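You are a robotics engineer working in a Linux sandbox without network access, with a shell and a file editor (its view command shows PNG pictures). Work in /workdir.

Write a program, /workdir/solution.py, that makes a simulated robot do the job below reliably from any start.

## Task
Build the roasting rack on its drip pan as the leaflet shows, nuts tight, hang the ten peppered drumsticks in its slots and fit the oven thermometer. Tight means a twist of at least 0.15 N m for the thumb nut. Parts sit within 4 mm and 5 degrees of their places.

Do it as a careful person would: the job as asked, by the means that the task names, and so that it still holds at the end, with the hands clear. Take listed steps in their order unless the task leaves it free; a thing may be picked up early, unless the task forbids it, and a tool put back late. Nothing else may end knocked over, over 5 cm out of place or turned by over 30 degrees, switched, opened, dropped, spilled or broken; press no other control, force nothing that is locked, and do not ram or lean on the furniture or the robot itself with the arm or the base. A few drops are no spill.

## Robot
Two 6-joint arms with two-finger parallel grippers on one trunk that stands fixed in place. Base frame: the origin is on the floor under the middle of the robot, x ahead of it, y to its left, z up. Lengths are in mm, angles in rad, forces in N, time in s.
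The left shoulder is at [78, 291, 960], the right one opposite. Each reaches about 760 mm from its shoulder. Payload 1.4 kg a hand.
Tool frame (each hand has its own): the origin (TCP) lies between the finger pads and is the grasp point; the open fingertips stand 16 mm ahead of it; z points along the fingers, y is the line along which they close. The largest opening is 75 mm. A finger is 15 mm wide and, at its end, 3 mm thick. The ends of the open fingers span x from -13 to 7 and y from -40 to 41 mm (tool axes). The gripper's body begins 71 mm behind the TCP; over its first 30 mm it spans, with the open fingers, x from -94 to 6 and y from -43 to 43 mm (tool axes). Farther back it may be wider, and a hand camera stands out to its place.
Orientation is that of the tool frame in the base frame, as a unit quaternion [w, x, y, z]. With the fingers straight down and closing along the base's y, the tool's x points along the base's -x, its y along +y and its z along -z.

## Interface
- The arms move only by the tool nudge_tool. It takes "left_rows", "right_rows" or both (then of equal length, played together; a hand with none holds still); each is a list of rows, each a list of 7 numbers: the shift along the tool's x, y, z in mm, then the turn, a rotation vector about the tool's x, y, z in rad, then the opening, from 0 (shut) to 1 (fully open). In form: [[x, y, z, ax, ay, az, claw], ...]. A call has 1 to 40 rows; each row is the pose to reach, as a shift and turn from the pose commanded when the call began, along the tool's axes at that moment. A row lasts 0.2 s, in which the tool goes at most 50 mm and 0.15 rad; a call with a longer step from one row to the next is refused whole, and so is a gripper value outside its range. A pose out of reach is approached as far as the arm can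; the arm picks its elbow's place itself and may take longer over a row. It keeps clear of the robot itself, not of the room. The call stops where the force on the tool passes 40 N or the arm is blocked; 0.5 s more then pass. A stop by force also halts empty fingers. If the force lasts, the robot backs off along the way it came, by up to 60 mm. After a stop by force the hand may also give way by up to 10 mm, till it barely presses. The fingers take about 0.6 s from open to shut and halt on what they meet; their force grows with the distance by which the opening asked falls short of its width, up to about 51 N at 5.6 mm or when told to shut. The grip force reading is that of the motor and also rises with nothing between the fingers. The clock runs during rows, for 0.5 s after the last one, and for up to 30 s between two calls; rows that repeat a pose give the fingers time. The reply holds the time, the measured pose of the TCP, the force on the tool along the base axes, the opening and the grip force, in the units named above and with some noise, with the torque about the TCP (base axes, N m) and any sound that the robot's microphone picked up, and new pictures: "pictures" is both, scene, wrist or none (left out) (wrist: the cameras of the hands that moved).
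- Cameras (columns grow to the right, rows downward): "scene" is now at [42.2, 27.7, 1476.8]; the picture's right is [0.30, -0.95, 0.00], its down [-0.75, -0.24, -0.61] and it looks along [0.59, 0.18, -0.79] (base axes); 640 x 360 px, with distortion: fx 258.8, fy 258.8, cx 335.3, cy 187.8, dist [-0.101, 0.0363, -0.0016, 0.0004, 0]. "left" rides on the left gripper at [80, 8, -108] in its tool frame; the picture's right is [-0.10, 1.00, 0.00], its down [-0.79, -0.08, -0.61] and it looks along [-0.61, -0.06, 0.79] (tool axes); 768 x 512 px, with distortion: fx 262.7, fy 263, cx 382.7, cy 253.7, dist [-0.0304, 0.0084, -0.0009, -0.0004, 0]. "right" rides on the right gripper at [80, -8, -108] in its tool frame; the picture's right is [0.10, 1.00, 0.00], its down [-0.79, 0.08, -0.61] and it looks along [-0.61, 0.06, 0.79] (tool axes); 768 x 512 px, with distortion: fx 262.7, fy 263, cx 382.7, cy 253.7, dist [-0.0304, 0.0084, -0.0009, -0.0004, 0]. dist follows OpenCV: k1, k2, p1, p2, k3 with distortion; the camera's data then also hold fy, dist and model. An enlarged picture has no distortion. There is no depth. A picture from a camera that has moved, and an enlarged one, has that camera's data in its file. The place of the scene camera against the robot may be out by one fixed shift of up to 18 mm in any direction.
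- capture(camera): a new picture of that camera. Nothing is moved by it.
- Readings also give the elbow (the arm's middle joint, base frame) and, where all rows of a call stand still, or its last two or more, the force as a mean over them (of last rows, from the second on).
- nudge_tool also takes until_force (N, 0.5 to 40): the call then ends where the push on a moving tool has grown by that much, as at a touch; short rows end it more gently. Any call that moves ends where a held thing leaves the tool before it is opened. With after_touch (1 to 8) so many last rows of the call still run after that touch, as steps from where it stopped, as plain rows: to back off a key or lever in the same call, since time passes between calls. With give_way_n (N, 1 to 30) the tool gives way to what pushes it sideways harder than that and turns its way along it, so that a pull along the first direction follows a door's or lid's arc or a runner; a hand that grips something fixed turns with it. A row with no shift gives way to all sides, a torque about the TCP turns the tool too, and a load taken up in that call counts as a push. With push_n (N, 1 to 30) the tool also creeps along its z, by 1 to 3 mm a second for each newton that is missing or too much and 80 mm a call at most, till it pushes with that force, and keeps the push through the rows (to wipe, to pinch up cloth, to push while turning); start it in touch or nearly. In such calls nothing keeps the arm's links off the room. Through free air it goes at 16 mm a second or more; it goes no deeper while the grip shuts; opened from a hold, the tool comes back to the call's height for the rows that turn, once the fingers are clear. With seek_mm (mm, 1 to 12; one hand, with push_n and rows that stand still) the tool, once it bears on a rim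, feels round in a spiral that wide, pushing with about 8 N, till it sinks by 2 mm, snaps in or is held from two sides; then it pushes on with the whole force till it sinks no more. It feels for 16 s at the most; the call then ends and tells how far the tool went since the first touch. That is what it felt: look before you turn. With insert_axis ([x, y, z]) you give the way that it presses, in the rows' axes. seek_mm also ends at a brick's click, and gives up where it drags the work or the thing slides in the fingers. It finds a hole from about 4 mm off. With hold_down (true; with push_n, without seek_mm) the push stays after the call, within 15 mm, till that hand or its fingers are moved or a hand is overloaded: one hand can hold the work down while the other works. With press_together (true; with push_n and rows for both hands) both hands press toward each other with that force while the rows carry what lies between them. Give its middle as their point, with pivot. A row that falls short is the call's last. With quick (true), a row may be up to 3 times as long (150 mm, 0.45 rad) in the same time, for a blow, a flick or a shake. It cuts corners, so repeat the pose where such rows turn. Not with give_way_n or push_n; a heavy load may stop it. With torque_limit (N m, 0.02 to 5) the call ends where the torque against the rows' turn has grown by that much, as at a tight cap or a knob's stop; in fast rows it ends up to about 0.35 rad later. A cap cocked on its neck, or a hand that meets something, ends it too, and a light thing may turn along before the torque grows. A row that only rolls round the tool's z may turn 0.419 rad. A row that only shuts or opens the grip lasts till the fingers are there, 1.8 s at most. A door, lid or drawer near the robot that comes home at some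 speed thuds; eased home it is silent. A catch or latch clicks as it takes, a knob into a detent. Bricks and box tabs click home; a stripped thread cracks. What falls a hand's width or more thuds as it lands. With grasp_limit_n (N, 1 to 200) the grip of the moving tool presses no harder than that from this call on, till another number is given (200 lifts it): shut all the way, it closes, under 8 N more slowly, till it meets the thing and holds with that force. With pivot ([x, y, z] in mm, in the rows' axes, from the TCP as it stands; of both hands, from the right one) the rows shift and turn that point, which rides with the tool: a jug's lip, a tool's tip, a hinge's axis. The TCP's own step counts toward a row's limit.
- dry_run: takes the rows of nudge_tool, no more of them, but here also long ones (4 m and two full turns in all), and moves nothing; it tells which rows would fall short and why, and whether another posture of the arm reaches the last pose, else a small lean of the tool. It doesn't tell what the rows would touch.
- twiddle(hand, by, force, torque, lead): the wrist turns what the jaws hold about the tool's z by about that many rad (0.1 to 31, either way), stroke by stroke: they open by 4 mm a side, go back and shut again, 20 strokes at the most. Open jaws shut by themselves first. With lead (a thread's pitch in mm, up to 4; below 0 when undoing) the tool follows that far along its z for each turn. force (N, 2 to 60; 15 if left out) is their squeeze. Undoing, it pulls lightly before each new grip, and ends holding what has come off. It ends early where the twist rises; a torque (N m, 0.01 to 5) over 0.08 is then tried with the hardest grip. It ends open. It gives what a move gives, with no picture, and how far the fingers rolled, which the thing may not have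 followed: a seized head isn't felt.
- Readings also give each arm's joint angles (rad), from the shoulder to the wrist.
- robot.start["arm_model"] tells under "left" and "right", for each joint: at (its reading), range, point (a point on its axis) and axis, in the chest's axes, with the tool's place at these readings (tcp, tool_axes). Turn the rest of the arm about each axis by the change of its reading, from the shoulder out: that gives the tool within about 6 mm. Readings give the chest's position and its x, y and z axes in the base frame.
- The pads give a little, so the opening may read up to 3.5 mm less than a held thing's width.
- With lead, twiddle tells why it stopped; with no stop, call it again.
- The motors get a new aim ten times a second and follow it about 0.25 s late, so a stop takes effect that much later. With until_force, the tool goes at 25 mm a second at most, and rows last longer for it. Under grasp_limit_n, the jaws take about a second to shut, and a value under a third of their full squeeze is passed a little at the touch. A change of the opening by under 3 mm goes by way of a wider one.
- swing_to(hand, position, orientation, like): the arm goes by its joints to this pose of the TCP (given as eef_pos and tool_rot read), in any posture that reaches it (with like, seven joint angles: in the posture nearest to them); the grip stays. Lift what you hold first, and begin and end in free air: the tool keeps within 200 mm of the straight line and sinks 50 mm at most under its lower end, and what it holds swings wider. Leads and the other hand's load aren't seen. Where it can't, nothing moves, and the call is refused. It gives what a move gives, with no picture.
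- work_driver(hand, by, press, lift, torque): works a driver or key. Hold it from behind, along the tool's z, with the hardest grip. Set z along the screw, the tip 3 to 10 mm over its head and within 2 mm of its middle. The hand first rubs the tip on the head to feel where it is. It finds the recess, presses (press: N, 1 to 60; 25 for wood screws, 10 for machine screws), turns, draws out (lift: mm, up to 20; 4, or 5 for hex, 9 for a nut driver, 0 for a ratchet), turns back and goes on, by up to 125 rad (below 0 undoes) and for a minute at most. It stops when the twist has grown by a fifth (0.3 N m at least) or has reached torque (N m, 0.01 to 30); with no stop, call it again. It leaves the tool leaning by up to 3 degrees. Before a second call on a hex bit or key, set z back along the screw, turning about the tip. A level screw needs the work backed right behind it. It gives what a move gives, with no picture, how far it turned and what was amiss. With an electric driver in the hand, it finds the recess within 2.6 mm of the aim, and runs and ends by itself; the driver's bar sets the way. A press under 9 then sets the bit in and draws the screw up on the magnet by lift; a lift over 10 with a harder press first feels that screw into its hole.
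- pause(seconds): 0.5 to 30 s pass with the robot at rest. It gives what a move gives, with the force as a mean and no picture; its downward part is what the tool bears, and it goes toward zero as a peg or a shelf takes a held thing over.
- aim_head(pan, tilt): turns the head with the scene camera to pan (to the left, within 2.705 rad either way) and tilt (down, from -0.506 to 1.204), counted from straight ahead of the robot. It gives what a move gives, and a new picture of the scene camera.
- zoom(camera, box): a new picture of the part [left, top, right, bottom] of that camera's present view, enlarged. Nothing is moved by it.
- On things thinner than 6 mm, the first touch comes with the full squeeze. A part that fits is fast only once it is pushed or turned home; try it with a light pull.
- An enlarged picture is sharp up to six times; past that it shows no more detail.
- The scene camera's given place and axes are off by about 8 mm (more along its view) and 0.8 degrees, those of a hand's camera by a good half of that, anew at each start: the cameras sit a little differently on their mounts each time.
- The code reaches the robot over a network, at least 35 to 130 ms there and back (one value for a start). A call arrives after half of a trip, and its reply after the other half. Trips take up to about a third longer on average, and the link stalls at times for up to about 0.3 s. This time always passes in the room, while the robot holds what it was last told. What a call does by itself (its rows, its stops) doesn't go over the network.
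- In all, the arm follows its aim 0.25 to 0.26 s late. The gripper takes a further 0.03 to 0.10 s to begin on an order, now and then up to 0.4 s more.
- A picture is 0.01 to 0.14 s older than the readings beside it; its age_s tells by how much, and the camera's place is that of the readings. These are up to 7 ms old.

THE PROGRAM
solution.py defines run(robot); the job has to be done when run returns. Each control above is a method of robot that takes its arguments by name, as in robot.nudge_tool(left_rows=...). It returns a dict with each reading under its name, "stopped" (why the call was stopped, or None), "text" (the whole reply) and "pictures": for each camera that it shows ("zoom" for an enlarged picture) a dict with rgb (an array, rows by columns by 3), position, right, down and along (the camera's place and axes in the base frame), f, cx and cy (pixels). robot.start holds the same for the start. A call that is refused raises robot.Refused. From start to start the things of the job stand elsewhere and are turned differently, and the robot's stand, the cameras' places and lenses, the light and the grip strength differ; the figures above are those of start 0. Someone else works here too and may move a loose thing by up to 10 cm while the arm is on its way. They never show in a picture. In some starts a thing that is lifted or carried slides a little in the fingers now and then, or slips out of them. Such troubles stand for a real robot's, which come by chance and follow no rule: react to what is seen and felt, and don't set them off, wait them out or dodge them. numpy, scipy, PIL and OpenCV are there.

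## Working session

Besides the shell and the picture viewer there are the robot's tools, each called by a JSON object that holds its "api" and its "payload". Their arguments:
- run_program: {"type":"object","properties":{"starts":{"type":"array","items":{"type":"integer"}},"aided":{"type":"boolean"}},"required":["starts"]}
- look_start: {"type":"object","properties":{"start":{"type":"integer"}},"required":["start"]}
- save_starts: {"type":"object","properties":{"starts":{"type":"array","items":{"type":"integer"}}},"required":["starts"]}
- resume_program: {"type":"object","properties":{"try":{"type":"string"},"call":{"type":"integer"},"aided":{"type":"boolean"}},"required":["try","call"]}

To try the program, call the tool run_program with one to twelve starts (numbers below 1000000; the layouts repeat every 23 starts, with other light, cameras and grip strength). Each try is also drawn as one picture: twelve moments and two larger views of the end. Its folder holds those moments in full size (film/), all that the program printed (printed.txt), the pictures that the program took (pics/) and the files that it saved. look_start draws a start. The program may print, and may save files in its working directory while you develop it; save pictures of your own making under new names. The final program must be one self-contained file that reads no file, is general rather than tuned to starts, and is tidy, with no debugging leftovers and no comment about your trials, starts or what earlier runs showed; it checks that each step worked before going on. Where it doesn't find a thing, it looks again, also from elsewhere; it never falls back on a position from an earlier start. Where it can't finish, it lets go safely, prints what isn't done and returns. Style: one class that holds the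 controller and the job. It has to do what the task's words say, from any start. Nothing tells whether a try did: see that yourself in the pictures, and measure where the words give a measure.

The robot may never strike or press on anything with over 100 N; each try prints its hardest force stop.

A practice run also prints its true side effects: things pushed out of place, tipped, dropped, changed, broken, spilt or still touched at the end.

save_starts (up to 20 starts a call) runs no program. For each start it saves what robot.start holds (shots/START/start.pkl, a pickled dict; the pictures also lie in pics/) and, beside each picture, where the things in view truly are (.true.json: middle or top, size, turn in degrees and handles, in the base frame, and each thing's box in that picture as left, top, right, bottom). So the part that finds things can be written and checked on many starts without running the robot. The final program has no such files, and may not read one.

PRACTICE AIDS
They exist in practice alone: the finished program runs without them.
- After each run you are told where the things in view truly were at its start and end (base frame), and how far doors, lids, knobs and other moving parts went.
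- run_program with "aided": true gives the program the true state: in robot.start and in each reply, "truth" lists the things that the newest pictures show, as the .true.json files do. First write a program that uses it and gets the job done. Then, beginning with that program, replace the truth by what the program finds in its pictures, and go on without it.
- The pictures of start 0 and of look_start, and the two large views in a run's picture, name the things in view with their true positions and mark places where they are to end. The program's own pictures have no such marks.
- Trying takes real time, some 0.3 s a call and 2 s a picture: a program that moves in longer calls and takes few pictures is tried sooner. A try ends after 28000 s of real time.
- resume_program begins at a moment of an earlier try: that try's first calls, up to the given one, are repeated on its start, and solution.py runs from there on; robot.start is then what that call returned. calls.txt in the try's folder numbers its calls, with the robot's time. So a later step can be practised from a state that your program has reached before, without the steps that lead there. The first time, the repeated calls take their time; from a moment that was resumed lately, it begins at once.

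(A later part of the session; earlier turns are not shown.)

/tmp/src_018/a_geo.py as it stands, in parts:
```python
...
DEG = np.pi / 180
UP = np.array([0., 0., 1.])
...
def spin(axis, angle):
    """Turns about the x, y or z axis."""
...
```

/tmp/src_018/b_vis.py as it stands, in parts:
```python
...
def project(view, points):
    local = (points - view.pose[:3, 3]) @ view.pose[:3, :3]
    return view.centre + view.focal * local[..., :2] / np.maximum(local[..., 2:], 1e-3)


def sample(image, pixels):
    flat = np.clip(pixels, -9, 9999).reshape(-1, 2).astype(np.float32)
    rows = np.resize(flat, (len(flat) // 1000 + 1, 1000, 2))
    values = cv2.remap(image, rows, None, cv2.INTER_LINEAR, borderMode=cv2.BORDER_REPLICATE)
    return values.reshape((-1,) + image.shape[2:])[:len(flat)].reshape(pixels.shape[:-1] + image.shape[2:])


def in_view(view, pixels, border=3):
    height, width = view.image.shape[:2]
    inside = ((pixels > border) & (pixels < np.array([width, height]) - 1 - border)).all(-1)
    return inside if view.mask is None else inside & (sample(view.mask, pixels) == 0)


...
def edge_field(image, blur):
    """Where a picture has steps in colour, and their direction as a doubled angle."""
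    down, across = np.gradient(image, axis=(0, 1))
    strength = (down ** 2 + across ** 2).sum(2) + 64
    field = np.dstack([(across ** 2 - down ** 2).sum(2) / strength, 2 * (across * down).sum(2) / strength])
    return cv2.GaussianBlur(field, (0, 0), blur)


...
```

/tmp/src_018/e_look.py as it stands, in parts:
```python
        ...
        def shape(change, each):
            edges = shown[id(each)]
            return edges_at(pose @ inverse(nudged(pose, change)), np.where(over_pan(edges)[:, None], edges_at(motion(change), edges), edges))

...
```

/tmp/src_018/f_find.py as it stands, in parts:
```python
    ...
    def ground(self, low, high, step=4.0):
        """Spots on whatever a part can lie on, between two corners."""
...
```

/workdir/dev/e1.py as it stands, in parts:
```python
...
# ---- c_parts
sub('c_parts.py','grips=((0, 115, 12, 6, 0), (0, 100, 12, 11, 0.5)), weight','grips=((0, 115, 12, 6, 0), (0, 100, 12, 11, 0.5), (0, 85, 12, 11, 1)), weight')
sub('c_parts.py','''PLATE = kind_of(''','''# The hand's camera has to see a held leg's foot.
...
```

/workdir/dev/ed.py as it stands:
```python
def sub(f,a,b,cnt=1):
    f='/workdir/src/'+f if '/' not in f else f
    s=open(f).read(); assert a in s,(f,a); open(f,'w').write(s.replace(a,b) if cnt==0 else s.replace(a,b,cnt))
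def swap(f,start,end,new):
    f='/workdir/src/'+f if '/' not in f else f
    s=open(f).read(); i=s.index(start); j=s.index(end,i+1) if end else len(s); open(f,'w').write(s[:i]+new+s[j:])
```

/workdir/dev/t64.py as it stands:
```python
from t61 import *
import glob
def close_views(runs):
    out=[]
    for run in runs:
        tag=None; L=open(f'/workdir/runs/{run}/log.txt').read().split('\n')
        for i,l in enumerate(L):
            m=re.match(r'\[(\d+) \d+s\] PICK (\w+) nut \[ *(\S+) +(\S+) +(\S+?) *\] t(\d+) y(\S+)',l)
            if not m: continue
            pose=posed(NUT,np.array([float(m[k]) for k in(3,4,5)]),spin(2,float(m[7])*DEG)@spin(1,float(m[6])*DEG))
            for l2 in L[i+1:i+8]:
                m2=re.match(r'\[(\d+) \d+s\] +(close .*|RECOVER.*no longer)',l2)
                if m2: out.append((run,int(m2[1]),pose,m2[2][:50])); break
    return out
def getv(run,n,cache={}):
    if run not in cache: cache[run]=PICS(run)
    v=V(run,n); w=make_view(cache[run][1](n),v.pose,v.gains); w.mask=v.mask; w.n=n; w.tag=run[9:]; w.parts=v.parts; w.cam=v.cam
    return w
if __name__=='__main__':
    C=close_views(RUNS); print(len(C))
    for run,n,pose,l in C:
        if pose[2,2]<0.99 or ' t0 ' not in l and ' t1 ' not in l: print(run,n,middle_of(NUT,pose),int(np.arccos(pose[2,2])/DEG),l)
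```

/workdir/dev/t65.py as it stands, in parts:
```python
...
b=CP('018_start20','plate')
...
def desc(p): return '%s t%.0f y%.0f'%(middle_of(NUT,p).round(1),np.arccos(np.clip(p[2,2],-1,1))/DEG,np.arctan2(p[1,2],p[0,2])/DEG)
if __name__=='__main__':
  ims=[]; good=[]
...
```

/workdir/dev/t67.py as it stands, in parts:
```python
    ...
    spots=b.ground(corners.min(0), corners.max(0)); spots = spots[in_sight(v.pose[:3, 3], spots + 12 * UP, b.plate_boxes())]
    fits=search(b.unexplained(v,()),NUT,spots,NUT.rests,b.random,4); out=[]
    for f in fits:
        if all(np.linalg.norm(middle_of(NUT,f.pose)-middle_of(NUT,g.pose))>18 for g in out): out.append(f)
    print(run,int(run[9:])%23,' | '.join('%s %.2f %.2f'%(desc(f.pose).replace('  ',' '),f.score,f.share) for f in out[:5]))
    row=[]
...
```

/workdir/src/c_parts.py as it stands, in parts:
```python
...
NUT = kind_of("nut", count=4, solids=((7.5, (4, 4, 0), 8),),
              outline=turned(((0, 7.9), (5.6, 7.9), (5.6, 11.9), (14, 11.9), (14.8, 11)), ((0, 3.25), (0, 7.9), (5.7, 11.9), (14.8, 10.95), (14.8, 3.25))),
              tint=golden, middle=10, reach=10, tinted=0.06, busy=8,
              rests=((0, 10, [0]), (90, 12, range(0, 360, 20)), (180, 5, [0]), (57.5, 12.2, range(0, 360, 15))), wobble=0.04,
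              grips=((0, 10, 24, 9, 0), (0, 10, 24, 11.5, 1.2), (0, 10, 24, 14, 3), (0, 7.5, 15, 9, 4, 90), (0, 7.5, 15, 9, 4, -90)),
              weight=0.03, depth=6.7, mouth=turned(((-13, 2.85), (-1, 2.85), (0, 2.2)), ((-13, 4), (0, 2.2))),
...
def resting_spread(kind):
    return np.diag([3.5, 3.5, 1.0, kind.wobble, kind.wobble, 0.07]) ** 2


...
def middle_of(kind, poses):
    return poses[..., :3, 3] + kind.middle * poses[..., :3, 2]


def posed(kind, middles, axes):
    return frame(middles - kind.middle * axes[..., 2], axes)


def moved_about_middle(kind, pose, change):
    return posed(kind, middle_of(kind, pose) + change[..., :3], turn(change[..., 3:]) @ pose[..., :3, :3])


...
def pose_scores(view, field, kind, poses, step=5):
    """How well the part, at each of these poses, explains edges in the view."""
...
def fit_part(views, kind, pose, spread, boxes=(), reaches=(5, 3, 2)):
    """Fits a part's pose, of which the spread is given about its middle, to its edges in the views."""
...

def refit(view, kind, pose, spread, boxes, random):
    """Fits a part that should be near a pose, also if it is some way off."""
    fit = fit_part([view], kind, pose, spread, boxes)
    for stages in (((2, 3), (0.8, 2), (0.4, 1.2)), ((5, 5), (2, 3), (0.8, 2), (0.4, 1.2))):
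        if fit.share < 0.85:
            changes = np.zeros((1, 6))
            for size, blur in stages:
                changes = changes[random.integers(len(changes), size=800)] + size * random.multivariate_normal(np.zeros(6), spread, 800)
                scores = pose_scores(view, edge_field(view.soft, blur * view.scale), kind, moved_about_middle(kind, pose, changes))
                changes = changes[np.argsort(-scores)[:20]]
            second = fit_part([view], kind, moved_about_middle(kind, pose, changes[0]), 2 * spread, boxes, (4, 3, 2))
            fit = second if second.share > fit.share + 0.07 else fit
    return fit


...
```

View /tmp/a.png

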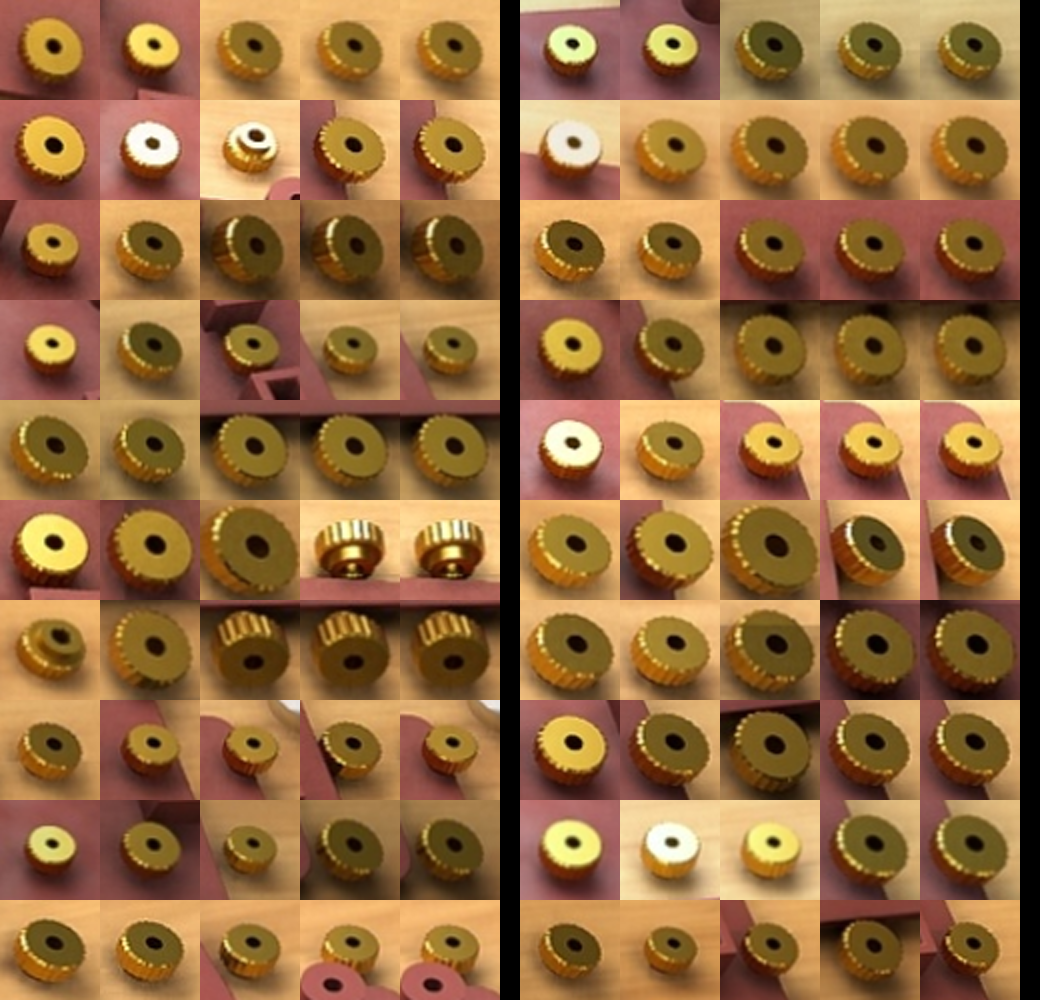

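```bash
cd /workdir/dev; cat > t68.py <<'E'
from t65 import *
def brassiness(view):
    soft=view.soft+3
    return np.clip(np.log(soft[...,1]/soft[...,2]),0.3,1.3)
def local(view,kind,spots,rests,random,mode,nfit=10):
    scale = view.focal / np.median(np.linalg.norm(spots - view.pose[:3, 3], axis=1))
    if mode=='rgb': coarse=edge_field(view.soft,1.3*scale)
    elif mode=='brass': coarse=edge_field(cv2.GaussianBlur(brassiness(view),(0,0),0.5*scale)[...,None]*np.float32(40*scale),1.0*scale)
    elif mode=='smooth': coarse=edge_field(cv2.GaussianBlur(view.soft,(0,0),0.6*scale)*np.float32(scale/2),0.8*scale)
    else: coarse=edge_field(cv2.GaussianBlur(brassiness(view),(0,0),0.5*scale)[...,None]*np.float32(40*scale),1.0*scale)+edge_field(cv2.GaussianBlur(view.soft,(0,0),0.6*scale)*np.float32(scale/2),0.8*scale)
    field=edge_field(view.soft*np.float32(max(1,scale/3)),max(1,0.5*scale))
    poses=np.array([posed(kind, spots+height*UP, spin(2, heading * DEG) @ spin(1, tilt * DEG)) for tilt,height,headings in rests for heading in headings])
    sc=pose_scores(view,coarse,kind,poses.reshape(-1,4,4),3).reshape(poses.shape[:2])
    poses=poses[np.arange(len(poses)),sc.argmax(1)]
    for size in (0.7,0.35):
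        tried = moved_about_middle(kind, poses[:, None], size * random.normal(size=(len(poses), 60, 6)) * [2, 2, 0, 0, 0, 0.12])
        scores = pose_scores(view, field, kind, tried.reshape(-1, 4, 4),2.5).reshape(-1, 60)
        poses = tried[np.arange(len(poses)), scores.argmax(1)]
    fits=[fit_part([view], kind, pose, resting_spread(kind)) for pose in poses[np.argsort(-scores.max(1))[:nfit]]]
    for fit in fits: fit.score = pose_scores(view, field, kind, fit.pose[None], 2.5)[0]
    return max(fits,key=lambda f:f.score+f.share)
if __name__=='__main__':
 C=[c for c in close_views(RUNS) if (c[0][9:],c[1]) in {('49',n) for n in (215,218,607,610,617,622,642,665,678,351,369,374)}|{('21',509),('21',514),('21',519),('20',654)}]
 for mode in sys.argv[1:]:
  ok=0; t0=time.time(); bad=[]
  for run,n,pose,l in C:
    v=getv(run,n); middle=middle_of(NUT,pose)
    if run.endswith('49') and n not in(351,369,374): middle=np.array([-190,-296,750.])
    spots = b.ground(middle - 16, middle + 16, 2)
    f=local(v,NUT,spots,NUT.rests,rng,mode.rstrip('+'),44 if mode.endswith('+') else 10)
    if f.share>0.7: ok+=1
    else: bad.append((n,'%.2f'%f.share,desc(f.pose)))
  print(mode,ok,len(C),int(time.time()-t0),bad)
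E
export OMP_NUM_THREADS=1; python t68.py rgb brass brass+ & python t68.py smooth both both+; wait
```

```text
rgb 12 16 11 [(514, '0.53', '[-116.6 -458.3  751.9] t91 y-176'), (617, '0.62', '[-187.  -290.6  751.7] t95 y90'), (665, '0.41', '[-192.2 -298.2  752.9] t63 y-89'), (678, '0.53', '[-206.1 -308.1  751.9] t83 y180')]
brass 12 16 6 [(514, '0.67', '[-120.9 -457.4  752.2] t58 y-83'), (617, '0.66', '[-191.6 -294.1  752. ] t57 y174'), (665, '0.51', '[-192.2 -290.8  752.9] t60 y172'), (678, '0.53', '[-187.5 -299.6  751.5] t57 y-177')]
brass+ 13 16 10 [(514, '0.69', '[-121.  -457.3  752.4] t58 y-83'), (617, '0.56', '[-191.3 -293.   752.1] t60 y177'), (665, '0.51', '[-193.  -290.9  752.7] t54 y172')]
smooth 12 16 12 [(514, '0.55', '[-120.2 -457.3  751.9] t58 y-79'), (617, '0.54', '[-191.2 -294.4  751.4] t61 y172'), (665, '0.52', '[-193.4 -294.5  752.1] t57 y172'), (678, '0.51', '[-206.1 -302.3  751.6] t83 y180')]
both 13 16 7 [(617, '0.55', '[-191.3 -294.4  751.4] t59 y172'), (665, '0.60', '[-193.1 -294.3  753.1] t55 y169'), (678, '0.49', '[-206.1 -301.4  752. ] t83 y180')]
both+ 14 16 10 [(617, '0.57', '[-191.8 -292.8  751.2] t57 y174'), (665, '0.44', '[-189.9 -299.9  751.7] t93 y-89')]
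```

```bash
cd /workdir/dev; python - <<'E'
from ed import *
swap('c_parts.py','def refit(','def refit(' if False else '    """Fits a part that should be near a pose','''def search_nuts(view, spots, random, most):
    """Nuts that lie at any of these spots on the ground, as fits. Each patch of brass is tried in every way of resting."""
    scale = view.focal / np.median(np.linalg.norm(spots - view.pose[:3, 3], axis=1))
    brass = cv2.GaussianBlur(np.clip(np.log((view.soft[..., 1] + 3) / (view.soft[..., 2] + 3)), 0.3, 1.3), (0, 0), 0.5 * scale)
    rough, fine = edge_field(np.float32(40 * scale) * brass[..., None], scale), edge_field(view.soft * np.float32(max(1, scale / 3)), max(1, scale / 2))
    pixels = project(view, spots + 9 * UP)
    patches = sample(cv2.GaussianBlur(brass, (0, 0), 5 * scale) - cv2.GaussianBlur(brass, (0, 0), 14 * scale), pixels) * in_view(view, pixels)
    fits = []
    while len(fits) < most and patches.max() > 0.06:
        away = np.linalg.norm(pixels - pixels[patches.argmax()], axis=1) / scale
        near = spots[np.argsort(away)[:min(200, (away < 11).sum())]]
        poses = np.array([posed(NUT, near + height * UP, spin(2, heading * DEG) @ spin(1, tilt * DEG))
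                          for tilt, height, headings in NUT.rests for heading in headings])
        for field, size in ((rough, 0.8), (fine, 0.4), (fine, 0)):
            scores = pose_scores(view, field, NUT, poses.reshape(-1, 4, 4), 2.5).reshape(poses.shape[:2])
            poses = poses[np.arange(len(poses)), scores.argmax(1)]
            poses = moved_about_middle(NUT, poses[:, None], size * random.normal(size=(len(poses), 60, 6)) * [2, 2, 0, 0, 0, 0.12])
        tried = [fit_part([view], NUT, pose, resting_spread(NUT)) for pose in poses[np.argsort(-scores.max(1))[:14], 0]]
        for fit in tried:
            fit.score = pose_scores(view, fine, NUT, fit.pose[None], 2.5)[0]
        fits.append(max(tried, key=lambda fit: fit.score + fit.share))
        fits[-1].patch = patches.max()
        patches[away < 17] = 0
    return sorted(fits, key=lambda fit: -fit.score)


def refit(view, kind, pose, spread, boxes, random):
''')
sub('c_parts.py','return np.diag([3.5, 3.5, 1.0, kind.wobble','return np.diag([3.5, 3.5, 2.5 if kind is NUT else 1.0, kind.wobble')
E
sed -i 's/fits=search(b.unexplained(v,()),NUT,spots,NUT.rests,b.random,4)/t0=time.time(); fits=search_nuts(b.unexplained(v,()),spots,b.random,6)/; s/%s %.2f %.2f.%(desc(f.pose).replace(.  .,. .),f.score,f.share)/%s %.2f %.2f p%.2f'"'"'%(desc(f.pose).replace("  "," "),f.score,f.share,f.patch)/; s/print(run,int(run\[9:\])%23,/print(run[9:],int(run[9:])%23,"%.0fs"%(time.time()-t0),/' t67.py
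export OMP_NUM_THREADS=1; python t67.py 0 2 > /tmp/o0 2>&1 & python t67.py 1 2 >/tmp/o1 2>&1; wait; cat /tmp/o0 /tmp/o1 | sed 's/\.[0-9 ]\([] ]\)/\1/g; s/\. / /g; s/0\.\([0-9]\)/.\1/g' | cut -c1-250; python -c "
import cv2,numpy as np
a,b=[cv2.imread('/tmp/a%d.png'%i) for i in(0,1)]; h=max(len(a),len(b)); cv2.imwrite('/tmp/a.png',np.hstack([cv2.copyMakeBorder(x,0,h-len(x),0,20,0) for x in(a,b)]))"
```

```text
23 0 3s [-153 -324 759] t1 y140 .72 .70 p.24 | [ 72 -399 759] t1 y143 .71 .68 p.30 | [ -30 -501 750] t1 y-154 .58 .79 p.34 | [ -66 -454 745] t179 y-166 .39 .68 p.18
28 5 3s [-142 -326 759] t1 y160 .74 .72 p.32 | [ 67 -303 759] t1 y144 .74 .70 p.28 | [ 205 -375 744] t179 y147 .58 .62 p.44 | [ -62 -439 760] t1 y132 .57 .77 p.31
33 10 2s [ 89 -394 759] t1 y125 .62 .64 p.39 | [ -45 -491 750] t1 y-46 .60 .78 p.16 | [-176 -341 751] t64 y-2 .39 .75 p.13 | [-179 -451 749] t1 y-104 .38 .76 p.35
39 16 3s [ 77 -320 759] t2 y131 .68 .71 p.34 | [-129 -481 749] t1 y-74 .62 .74 p.38 | [ -2 -400 759] t2 y124 .57 .82 p.37 | [ 65 -460 750.] t1 y141 .54 .74 p.13
20 20 3s [-156 -488 750] t1 y111 .57 .69 p.32 | [ -76 -466 749] t1 y99 .56 .76 p.38 | [-182 -357 750] t1 y123 .50 .75 p.26 | [ 86 -459 750] t58 y-90 .31 .83 p.34
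22 22 3s [ 65 -335 760] t1 y108 .70 .75 p.28 | [ -83 -344 759] t1 y131 .63 .79 p.36 | [-181 -472 750] t1 y128 .56 .81 p.25 | [ 182 -336 751] t88 y175 .36 .90 p.41
49 3 3s [ 58 -474 745] t180 y-140 .62 .85 p.43 | [-185 -290 752] t57 y175 .55 .88 p.21 | [-193 -352 750] t1 y133 .48 .78 p.22 | [-177 -451 752] t89 y-121 .27 .78 p.41
54 8 3s [ -14 -492 750] t0 y-88 .61 .86 p.14 | [ 85 -421 759] t1 y152 .57 .74 p.34 | [ 146 -441 750] t1 y137 .56 .85 p.34 | [ -12 -452 750] t1 y143 .52 .79 p.38
59 13 4s [ 105 -310 759] t1 y156 .68 .68 p.28 | [ -65 -380 760] t2 y134 .57 .73 p.36 | [ 113 -458 750] t2 y137 .54 .72 p.39 | [-155 -456 749] t1 y156 .49 .72 p.29
61 15 3s [ -61 -493 750] t0 y33 .65 .88 p.11 | [  1 -474 750] t0 y155 .63 .85 p.13 | [ 126 -459 750] t1 y143 .58 .93 p.38 | [ 192 -429 750] t0 y178 .42 .82 p.31
24 1 3s [ 135 -315 759] t1 y158 .72 .74 p.26 | [ 80 -337 759] t1 y141 .71 .69 p.30 | [ -87 -493 750] t0 y-83 .63 .75 p.21 | [ -20 -475 750] t1 y-133 .63 .88 p.15
30 7 3s [ 173 -332 749] t1 y171 .63 .64 p.24 | [ -21 -486 750] t1 y165 .59 .80 p.22 | [ 88 -477 750] t1 y160 .59 .73 p.35 | [-183 -414 752] t59 y82 .30 .58 p.26
35 12 3s [-109 -487 750] t0 y-7 .65 .88 p.14 | [ -21 -491 750] t0 y-41 .62 .83 p.40 | [-116 -397 759] t2 y142 .53 .74 p.38 | [ -16 -454 752] t60 y-103 .26 .81 p.41 | [-161 -284 753] t93 y49 .21 .60 p.13
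40 17 3s [ -79 -302 759] t1 y133 .69 .70 p.36 | [ -85 -439 759] t2 y128 .56 .77 p.36 | [-191 -328 750] t1 y131 .52 .79 p.25 | [ 175 -420 750] t1 y172 .34 .61 p.30
21 21 3s [ 63 -298 759] t1 y162 .74 .75 p.27 | [ 57 -493 750] t0 y152 .63 .88 p.37 | [ 133 -423 759] t1 y130 .60 .78 p.39 | [-116 -453 753] t59 y-84 .34 .84 p.41 | [124 214 765] t57 y10 .15 1.00 p.08
48 2 3s [ 41 -494 750] t2 y139 .58 .89 p.35 | [ -32 -435 760] t2 y132 .56 .73 p.25 | [-168 -462 750] t1 y100 .56 .76 p.31 | [ 82 -452 749] t2 y-80 .54 .92 p.42
52 6 3s [ -2 -496 750] t1 y-157 .65 .95 p.39 | [ 102 -473 750] t1 y157 .59 .96 p.39 | [ -65 -466 750] t1 y-174 .57 .88 p.38 | [ -76 -408 759] t1 y161 .47 .77 p.38
57 11 3s [ -46 -298 759] t1 y122 .70 .69 p.36 | [-105 -434 760] t2 y120 .58 .76 p.23 | [-183 -308 750] t1 y90 .50 .86 p.32 | [ 58 -450 752] t89 y107 .33 .88 p.47
60 14 3s [ 100 -315 760] t1 y133 .72 .69 p.30 | [ 199 -302 749] t1 y158 .72 .72 p.36 | [ 207 -369 749] t0 y166 .64 .73 p.39 | [-109 -434 760] t2 y123 .61 .74 p.13
65 19 3s [-101 -491 750] t1 y-15 .62 .84 p.37 | [ 82 -482 750] t1 y-178 .57 .89 p.36 | [ -39 -435 759] t1 y126 .50 .75 p.21 | [-181 -387 750] t1 y129 .47 .79 p.33
```

View /tmp/a.png

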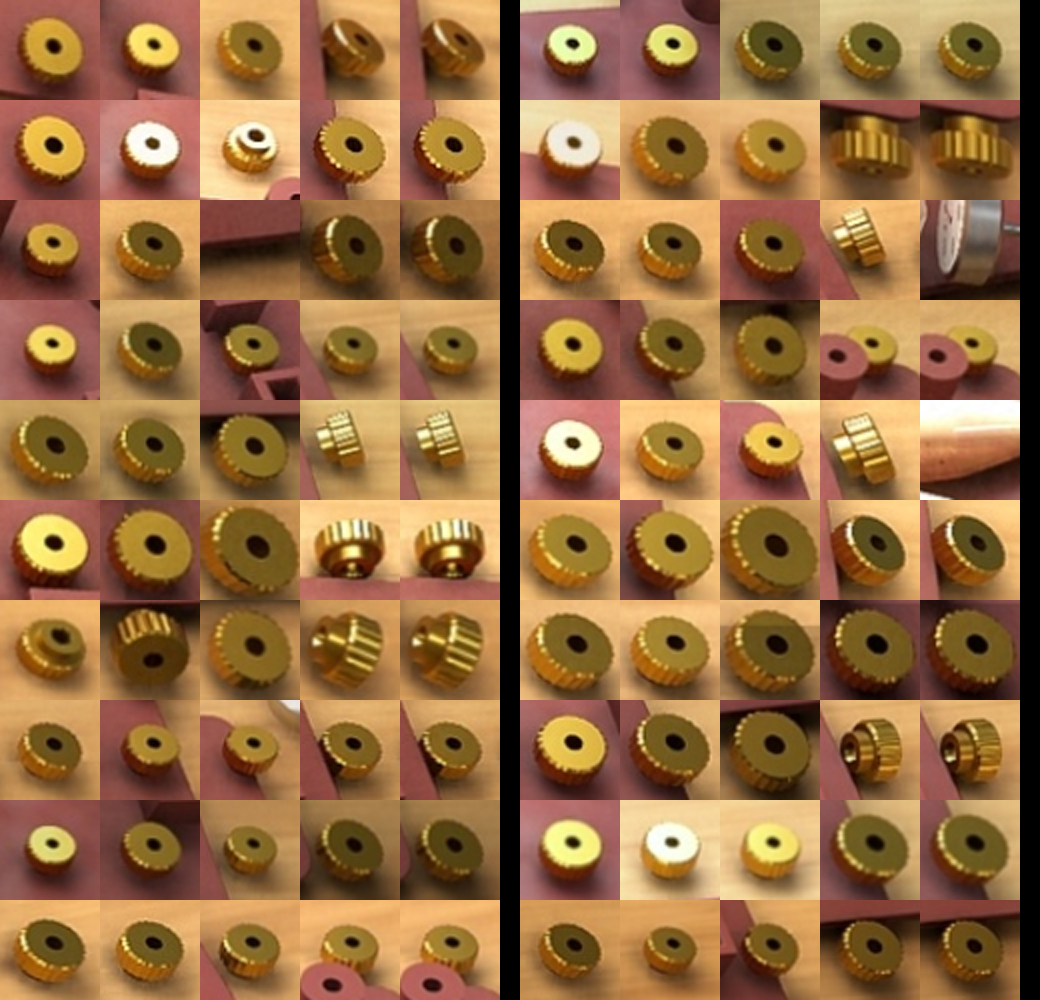

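```bash
cd /workdir; for n in 20 21 22 48 49 52 54 57 59 60 61 65; do grep -h "fitted plate" runs/018_start$n/log.txt | sed "s/^/$n /; s/fitted plate scene//" | cut -c1-190; done; grep -c UNMATCHED runs/018_start*/log.txt | tr '\n' ' '
```

```text
20 [229 427s]    0.51 [  0.1  -0.2 906.5] off [ 0.1 -0.2 -0.5] [-0.1 -0.1  0.1] TRUE [([-1.0, -1.0, 919.0], -90.0, 0)]
20 [1087 2152s]    0.54 [  0.3  -0.3 906.5] off [ 0.3 -0.3 -0.5] [-0.1 -0.1  0.2] TRUE [([-1.0, -1.0, 919.0], -90.0, 0)]
21 [230 430s]    0.48 [  0.3  -0.3 906.8] off [ 0.3 -0.3 -0.2] [-0.  -0.2  0. ] TRUE [([1.0, -1.0, 919.0], -90.0, 0)]
21 [1016 2060s]    0.53 [  0.2   0.3 907.3] off [0.2 0.3 0.3] [ 0.1 -0.1  0. ] TRUE [([1.0, 0.0, 919.0], -90.0, 0)]
22 [261 457s]    0.57 [  0.1  -0.1 906.6] off [ 0.1 -0.1 -0.4] [-0.2 -0.2  0. ] TRUE [([0.0, -1.0, 919.0], -90.0, 0)]
22 [860 1666s]    0.52 [ -0.1   0.4 906.4] off [-0.1  0.4 -0.6] [ 0.  -0.1 -0.1] TRUE [([-1.8, 0.9, 919.0], -90.0, 0)]
48 [282 490s]    0.50 [  0.2  -0.2 907. ] off [ 0.2 -0.2 -0. ] [-0.3 -0.1  0.1] TRUE [([1.0, -1.0, 919.0], -90.0, 0)]
48 [923 1874s]    0.49 [ -0.2   0.5 907.1] off [-0.2  0.5  0.1] [-0.1  0.   0.1] TRUE [([-1.0, 2.0, 919.0], -90.0, 0)]
49 [197 353s]    0.58 [  0.   0. 907.] off [0. 0. 0.] [ 0.1  0.1 -0. ] TRUE [([-1.0, 0.0, 919.0], -90.0, 0)]
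49 [1078 2102s]    0.54 [  0.1  -0.3 907.6] off [ 0.1 -0.3  0.6] [-0.1  0.1  0.2] TRUE [([0.0, -1.0, 919.0], -90.0, 0)]
52 [234 416s]    0.55 [ -0.1  -0.2 906.6] off [-0.1 -0.2 -0.4] [-0.1 -0.2  0. ] TRUE [([-1.0, -1.0, 919.0], -90.0, 0)]
52 [1003 2210s]    0.56 [  0.2   0.7 906.7] off [ 0.2  0.7 -0.3] [-0.  -0.1 -0. ] TRUE [([0.0, 0.0, 919.0], -90.0, 0)]
54 [236 447s]    0.54 [  0.1  -0.4 906.9] off [ 0.1 -0.4 -0.1] [-0.1 -0.   0.1] TRUE [([-1.0, -1.0, 919.0], -90.0, 0)]
54 [1042 2157s]    0.53 [  0.2  -0.3 906.8] off [ 0.2 -0.3 -0.2] [-0.1  0.   0.3] TRUE [([0.0, 0.0, 919.0], -90.0, 0)]
57 [176 311s]    0.54 [ -0.1  -0.3 907. ] off [-0.1 -0.3  0. ] [-0.1 -0.   0. ] TRUE [([-1.0, -1.0, 919.0], -90.0, 0)]
57 [1102 2026s]    0.53 [  0.9  -0.1 906.1] off [ 0.9 -0.1 -0.9] [-0.1  0.   0.1] TRUE [([-1.2, -0.3, 919.0], -90.0, 0)]
59 [219 418s]    0.54 [  0.1  -0.3 906.8] off [ 0.1 -0.3 -0.2] [-0.1 -0.1  0.1] TRUE [([0.0, -1.0, 919.0], -90.0, 0)]
59 [961 2204s]    0.54 [  0.   -0.4 907.3] off [ 0.  -0.4  0.3] [-0.1 -0.1  0.1] TRUE [([1.0, 0.0, 919.0], -90.0, 0)]
60 [209 393s]    0.58 [  0.1  -0.3 906.9] off [ 0.1 -0.3 -0.1] [-0.1 -0.  -0. ] TRUE [([-1.0, -1.0, 919.0], -90.0, 0)]
60 [1047 2069s]    0.60 [  0.9   0.6 906.6] off [ 0.9  0.6 -0.4] [ 0.3  0.1 -0.5] TRUE [([-1.4, 2.1, 919.0], -92.0, 0)]
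61 [170 303s]    0.52 [  0.1  -0.3 906.6] off [ 0.1 -0.3 -0.4] [-0.  -0.2  0.2] TRUE [([-1.0, 0.0, 919.0], -90.0, 0)]
61 [997 2047s]    0.47 [ -0.   -0.7 906.6] off [-0.  -0.7 -0.4] [ 0.  -0.1  0. ] TRUE [([-0.9, -0.5, 919.0], -90.0, 0)]
65 [309 568s]    0.55 [  0.1  -0.6 906.9] off [ 0.1 -0.6 -0.1] [-0.1  0.1  0.1] TRUE [([0.0, -1.0, 919.0], -90.0, 0)]
65 [1070 2231s]    0.55 [  0.1   0.2 907.5] off [0.1 0.2 0.5] [ 0.3  0.2 -0.3] TRUE [([-1.3, 1.1, 919.0], -91.0, 0)]
runs/018_start20/log.txt:2 runs/018_start21/log.txt:14 runs/018_start22/log.txt:5 runs/018_start48/log.txt:3 runs/018_start49/log.txt:17 runs/018_start52/log.txt:5 runs/018_start54/log.txt:10 runs/018_start57/log.txt:4 runs/018_start59/log.txt:7 runs/018_start60/log.txt:13 runs/018_start61/log.txt:12 runs/018_start65/log.txt:9 
```

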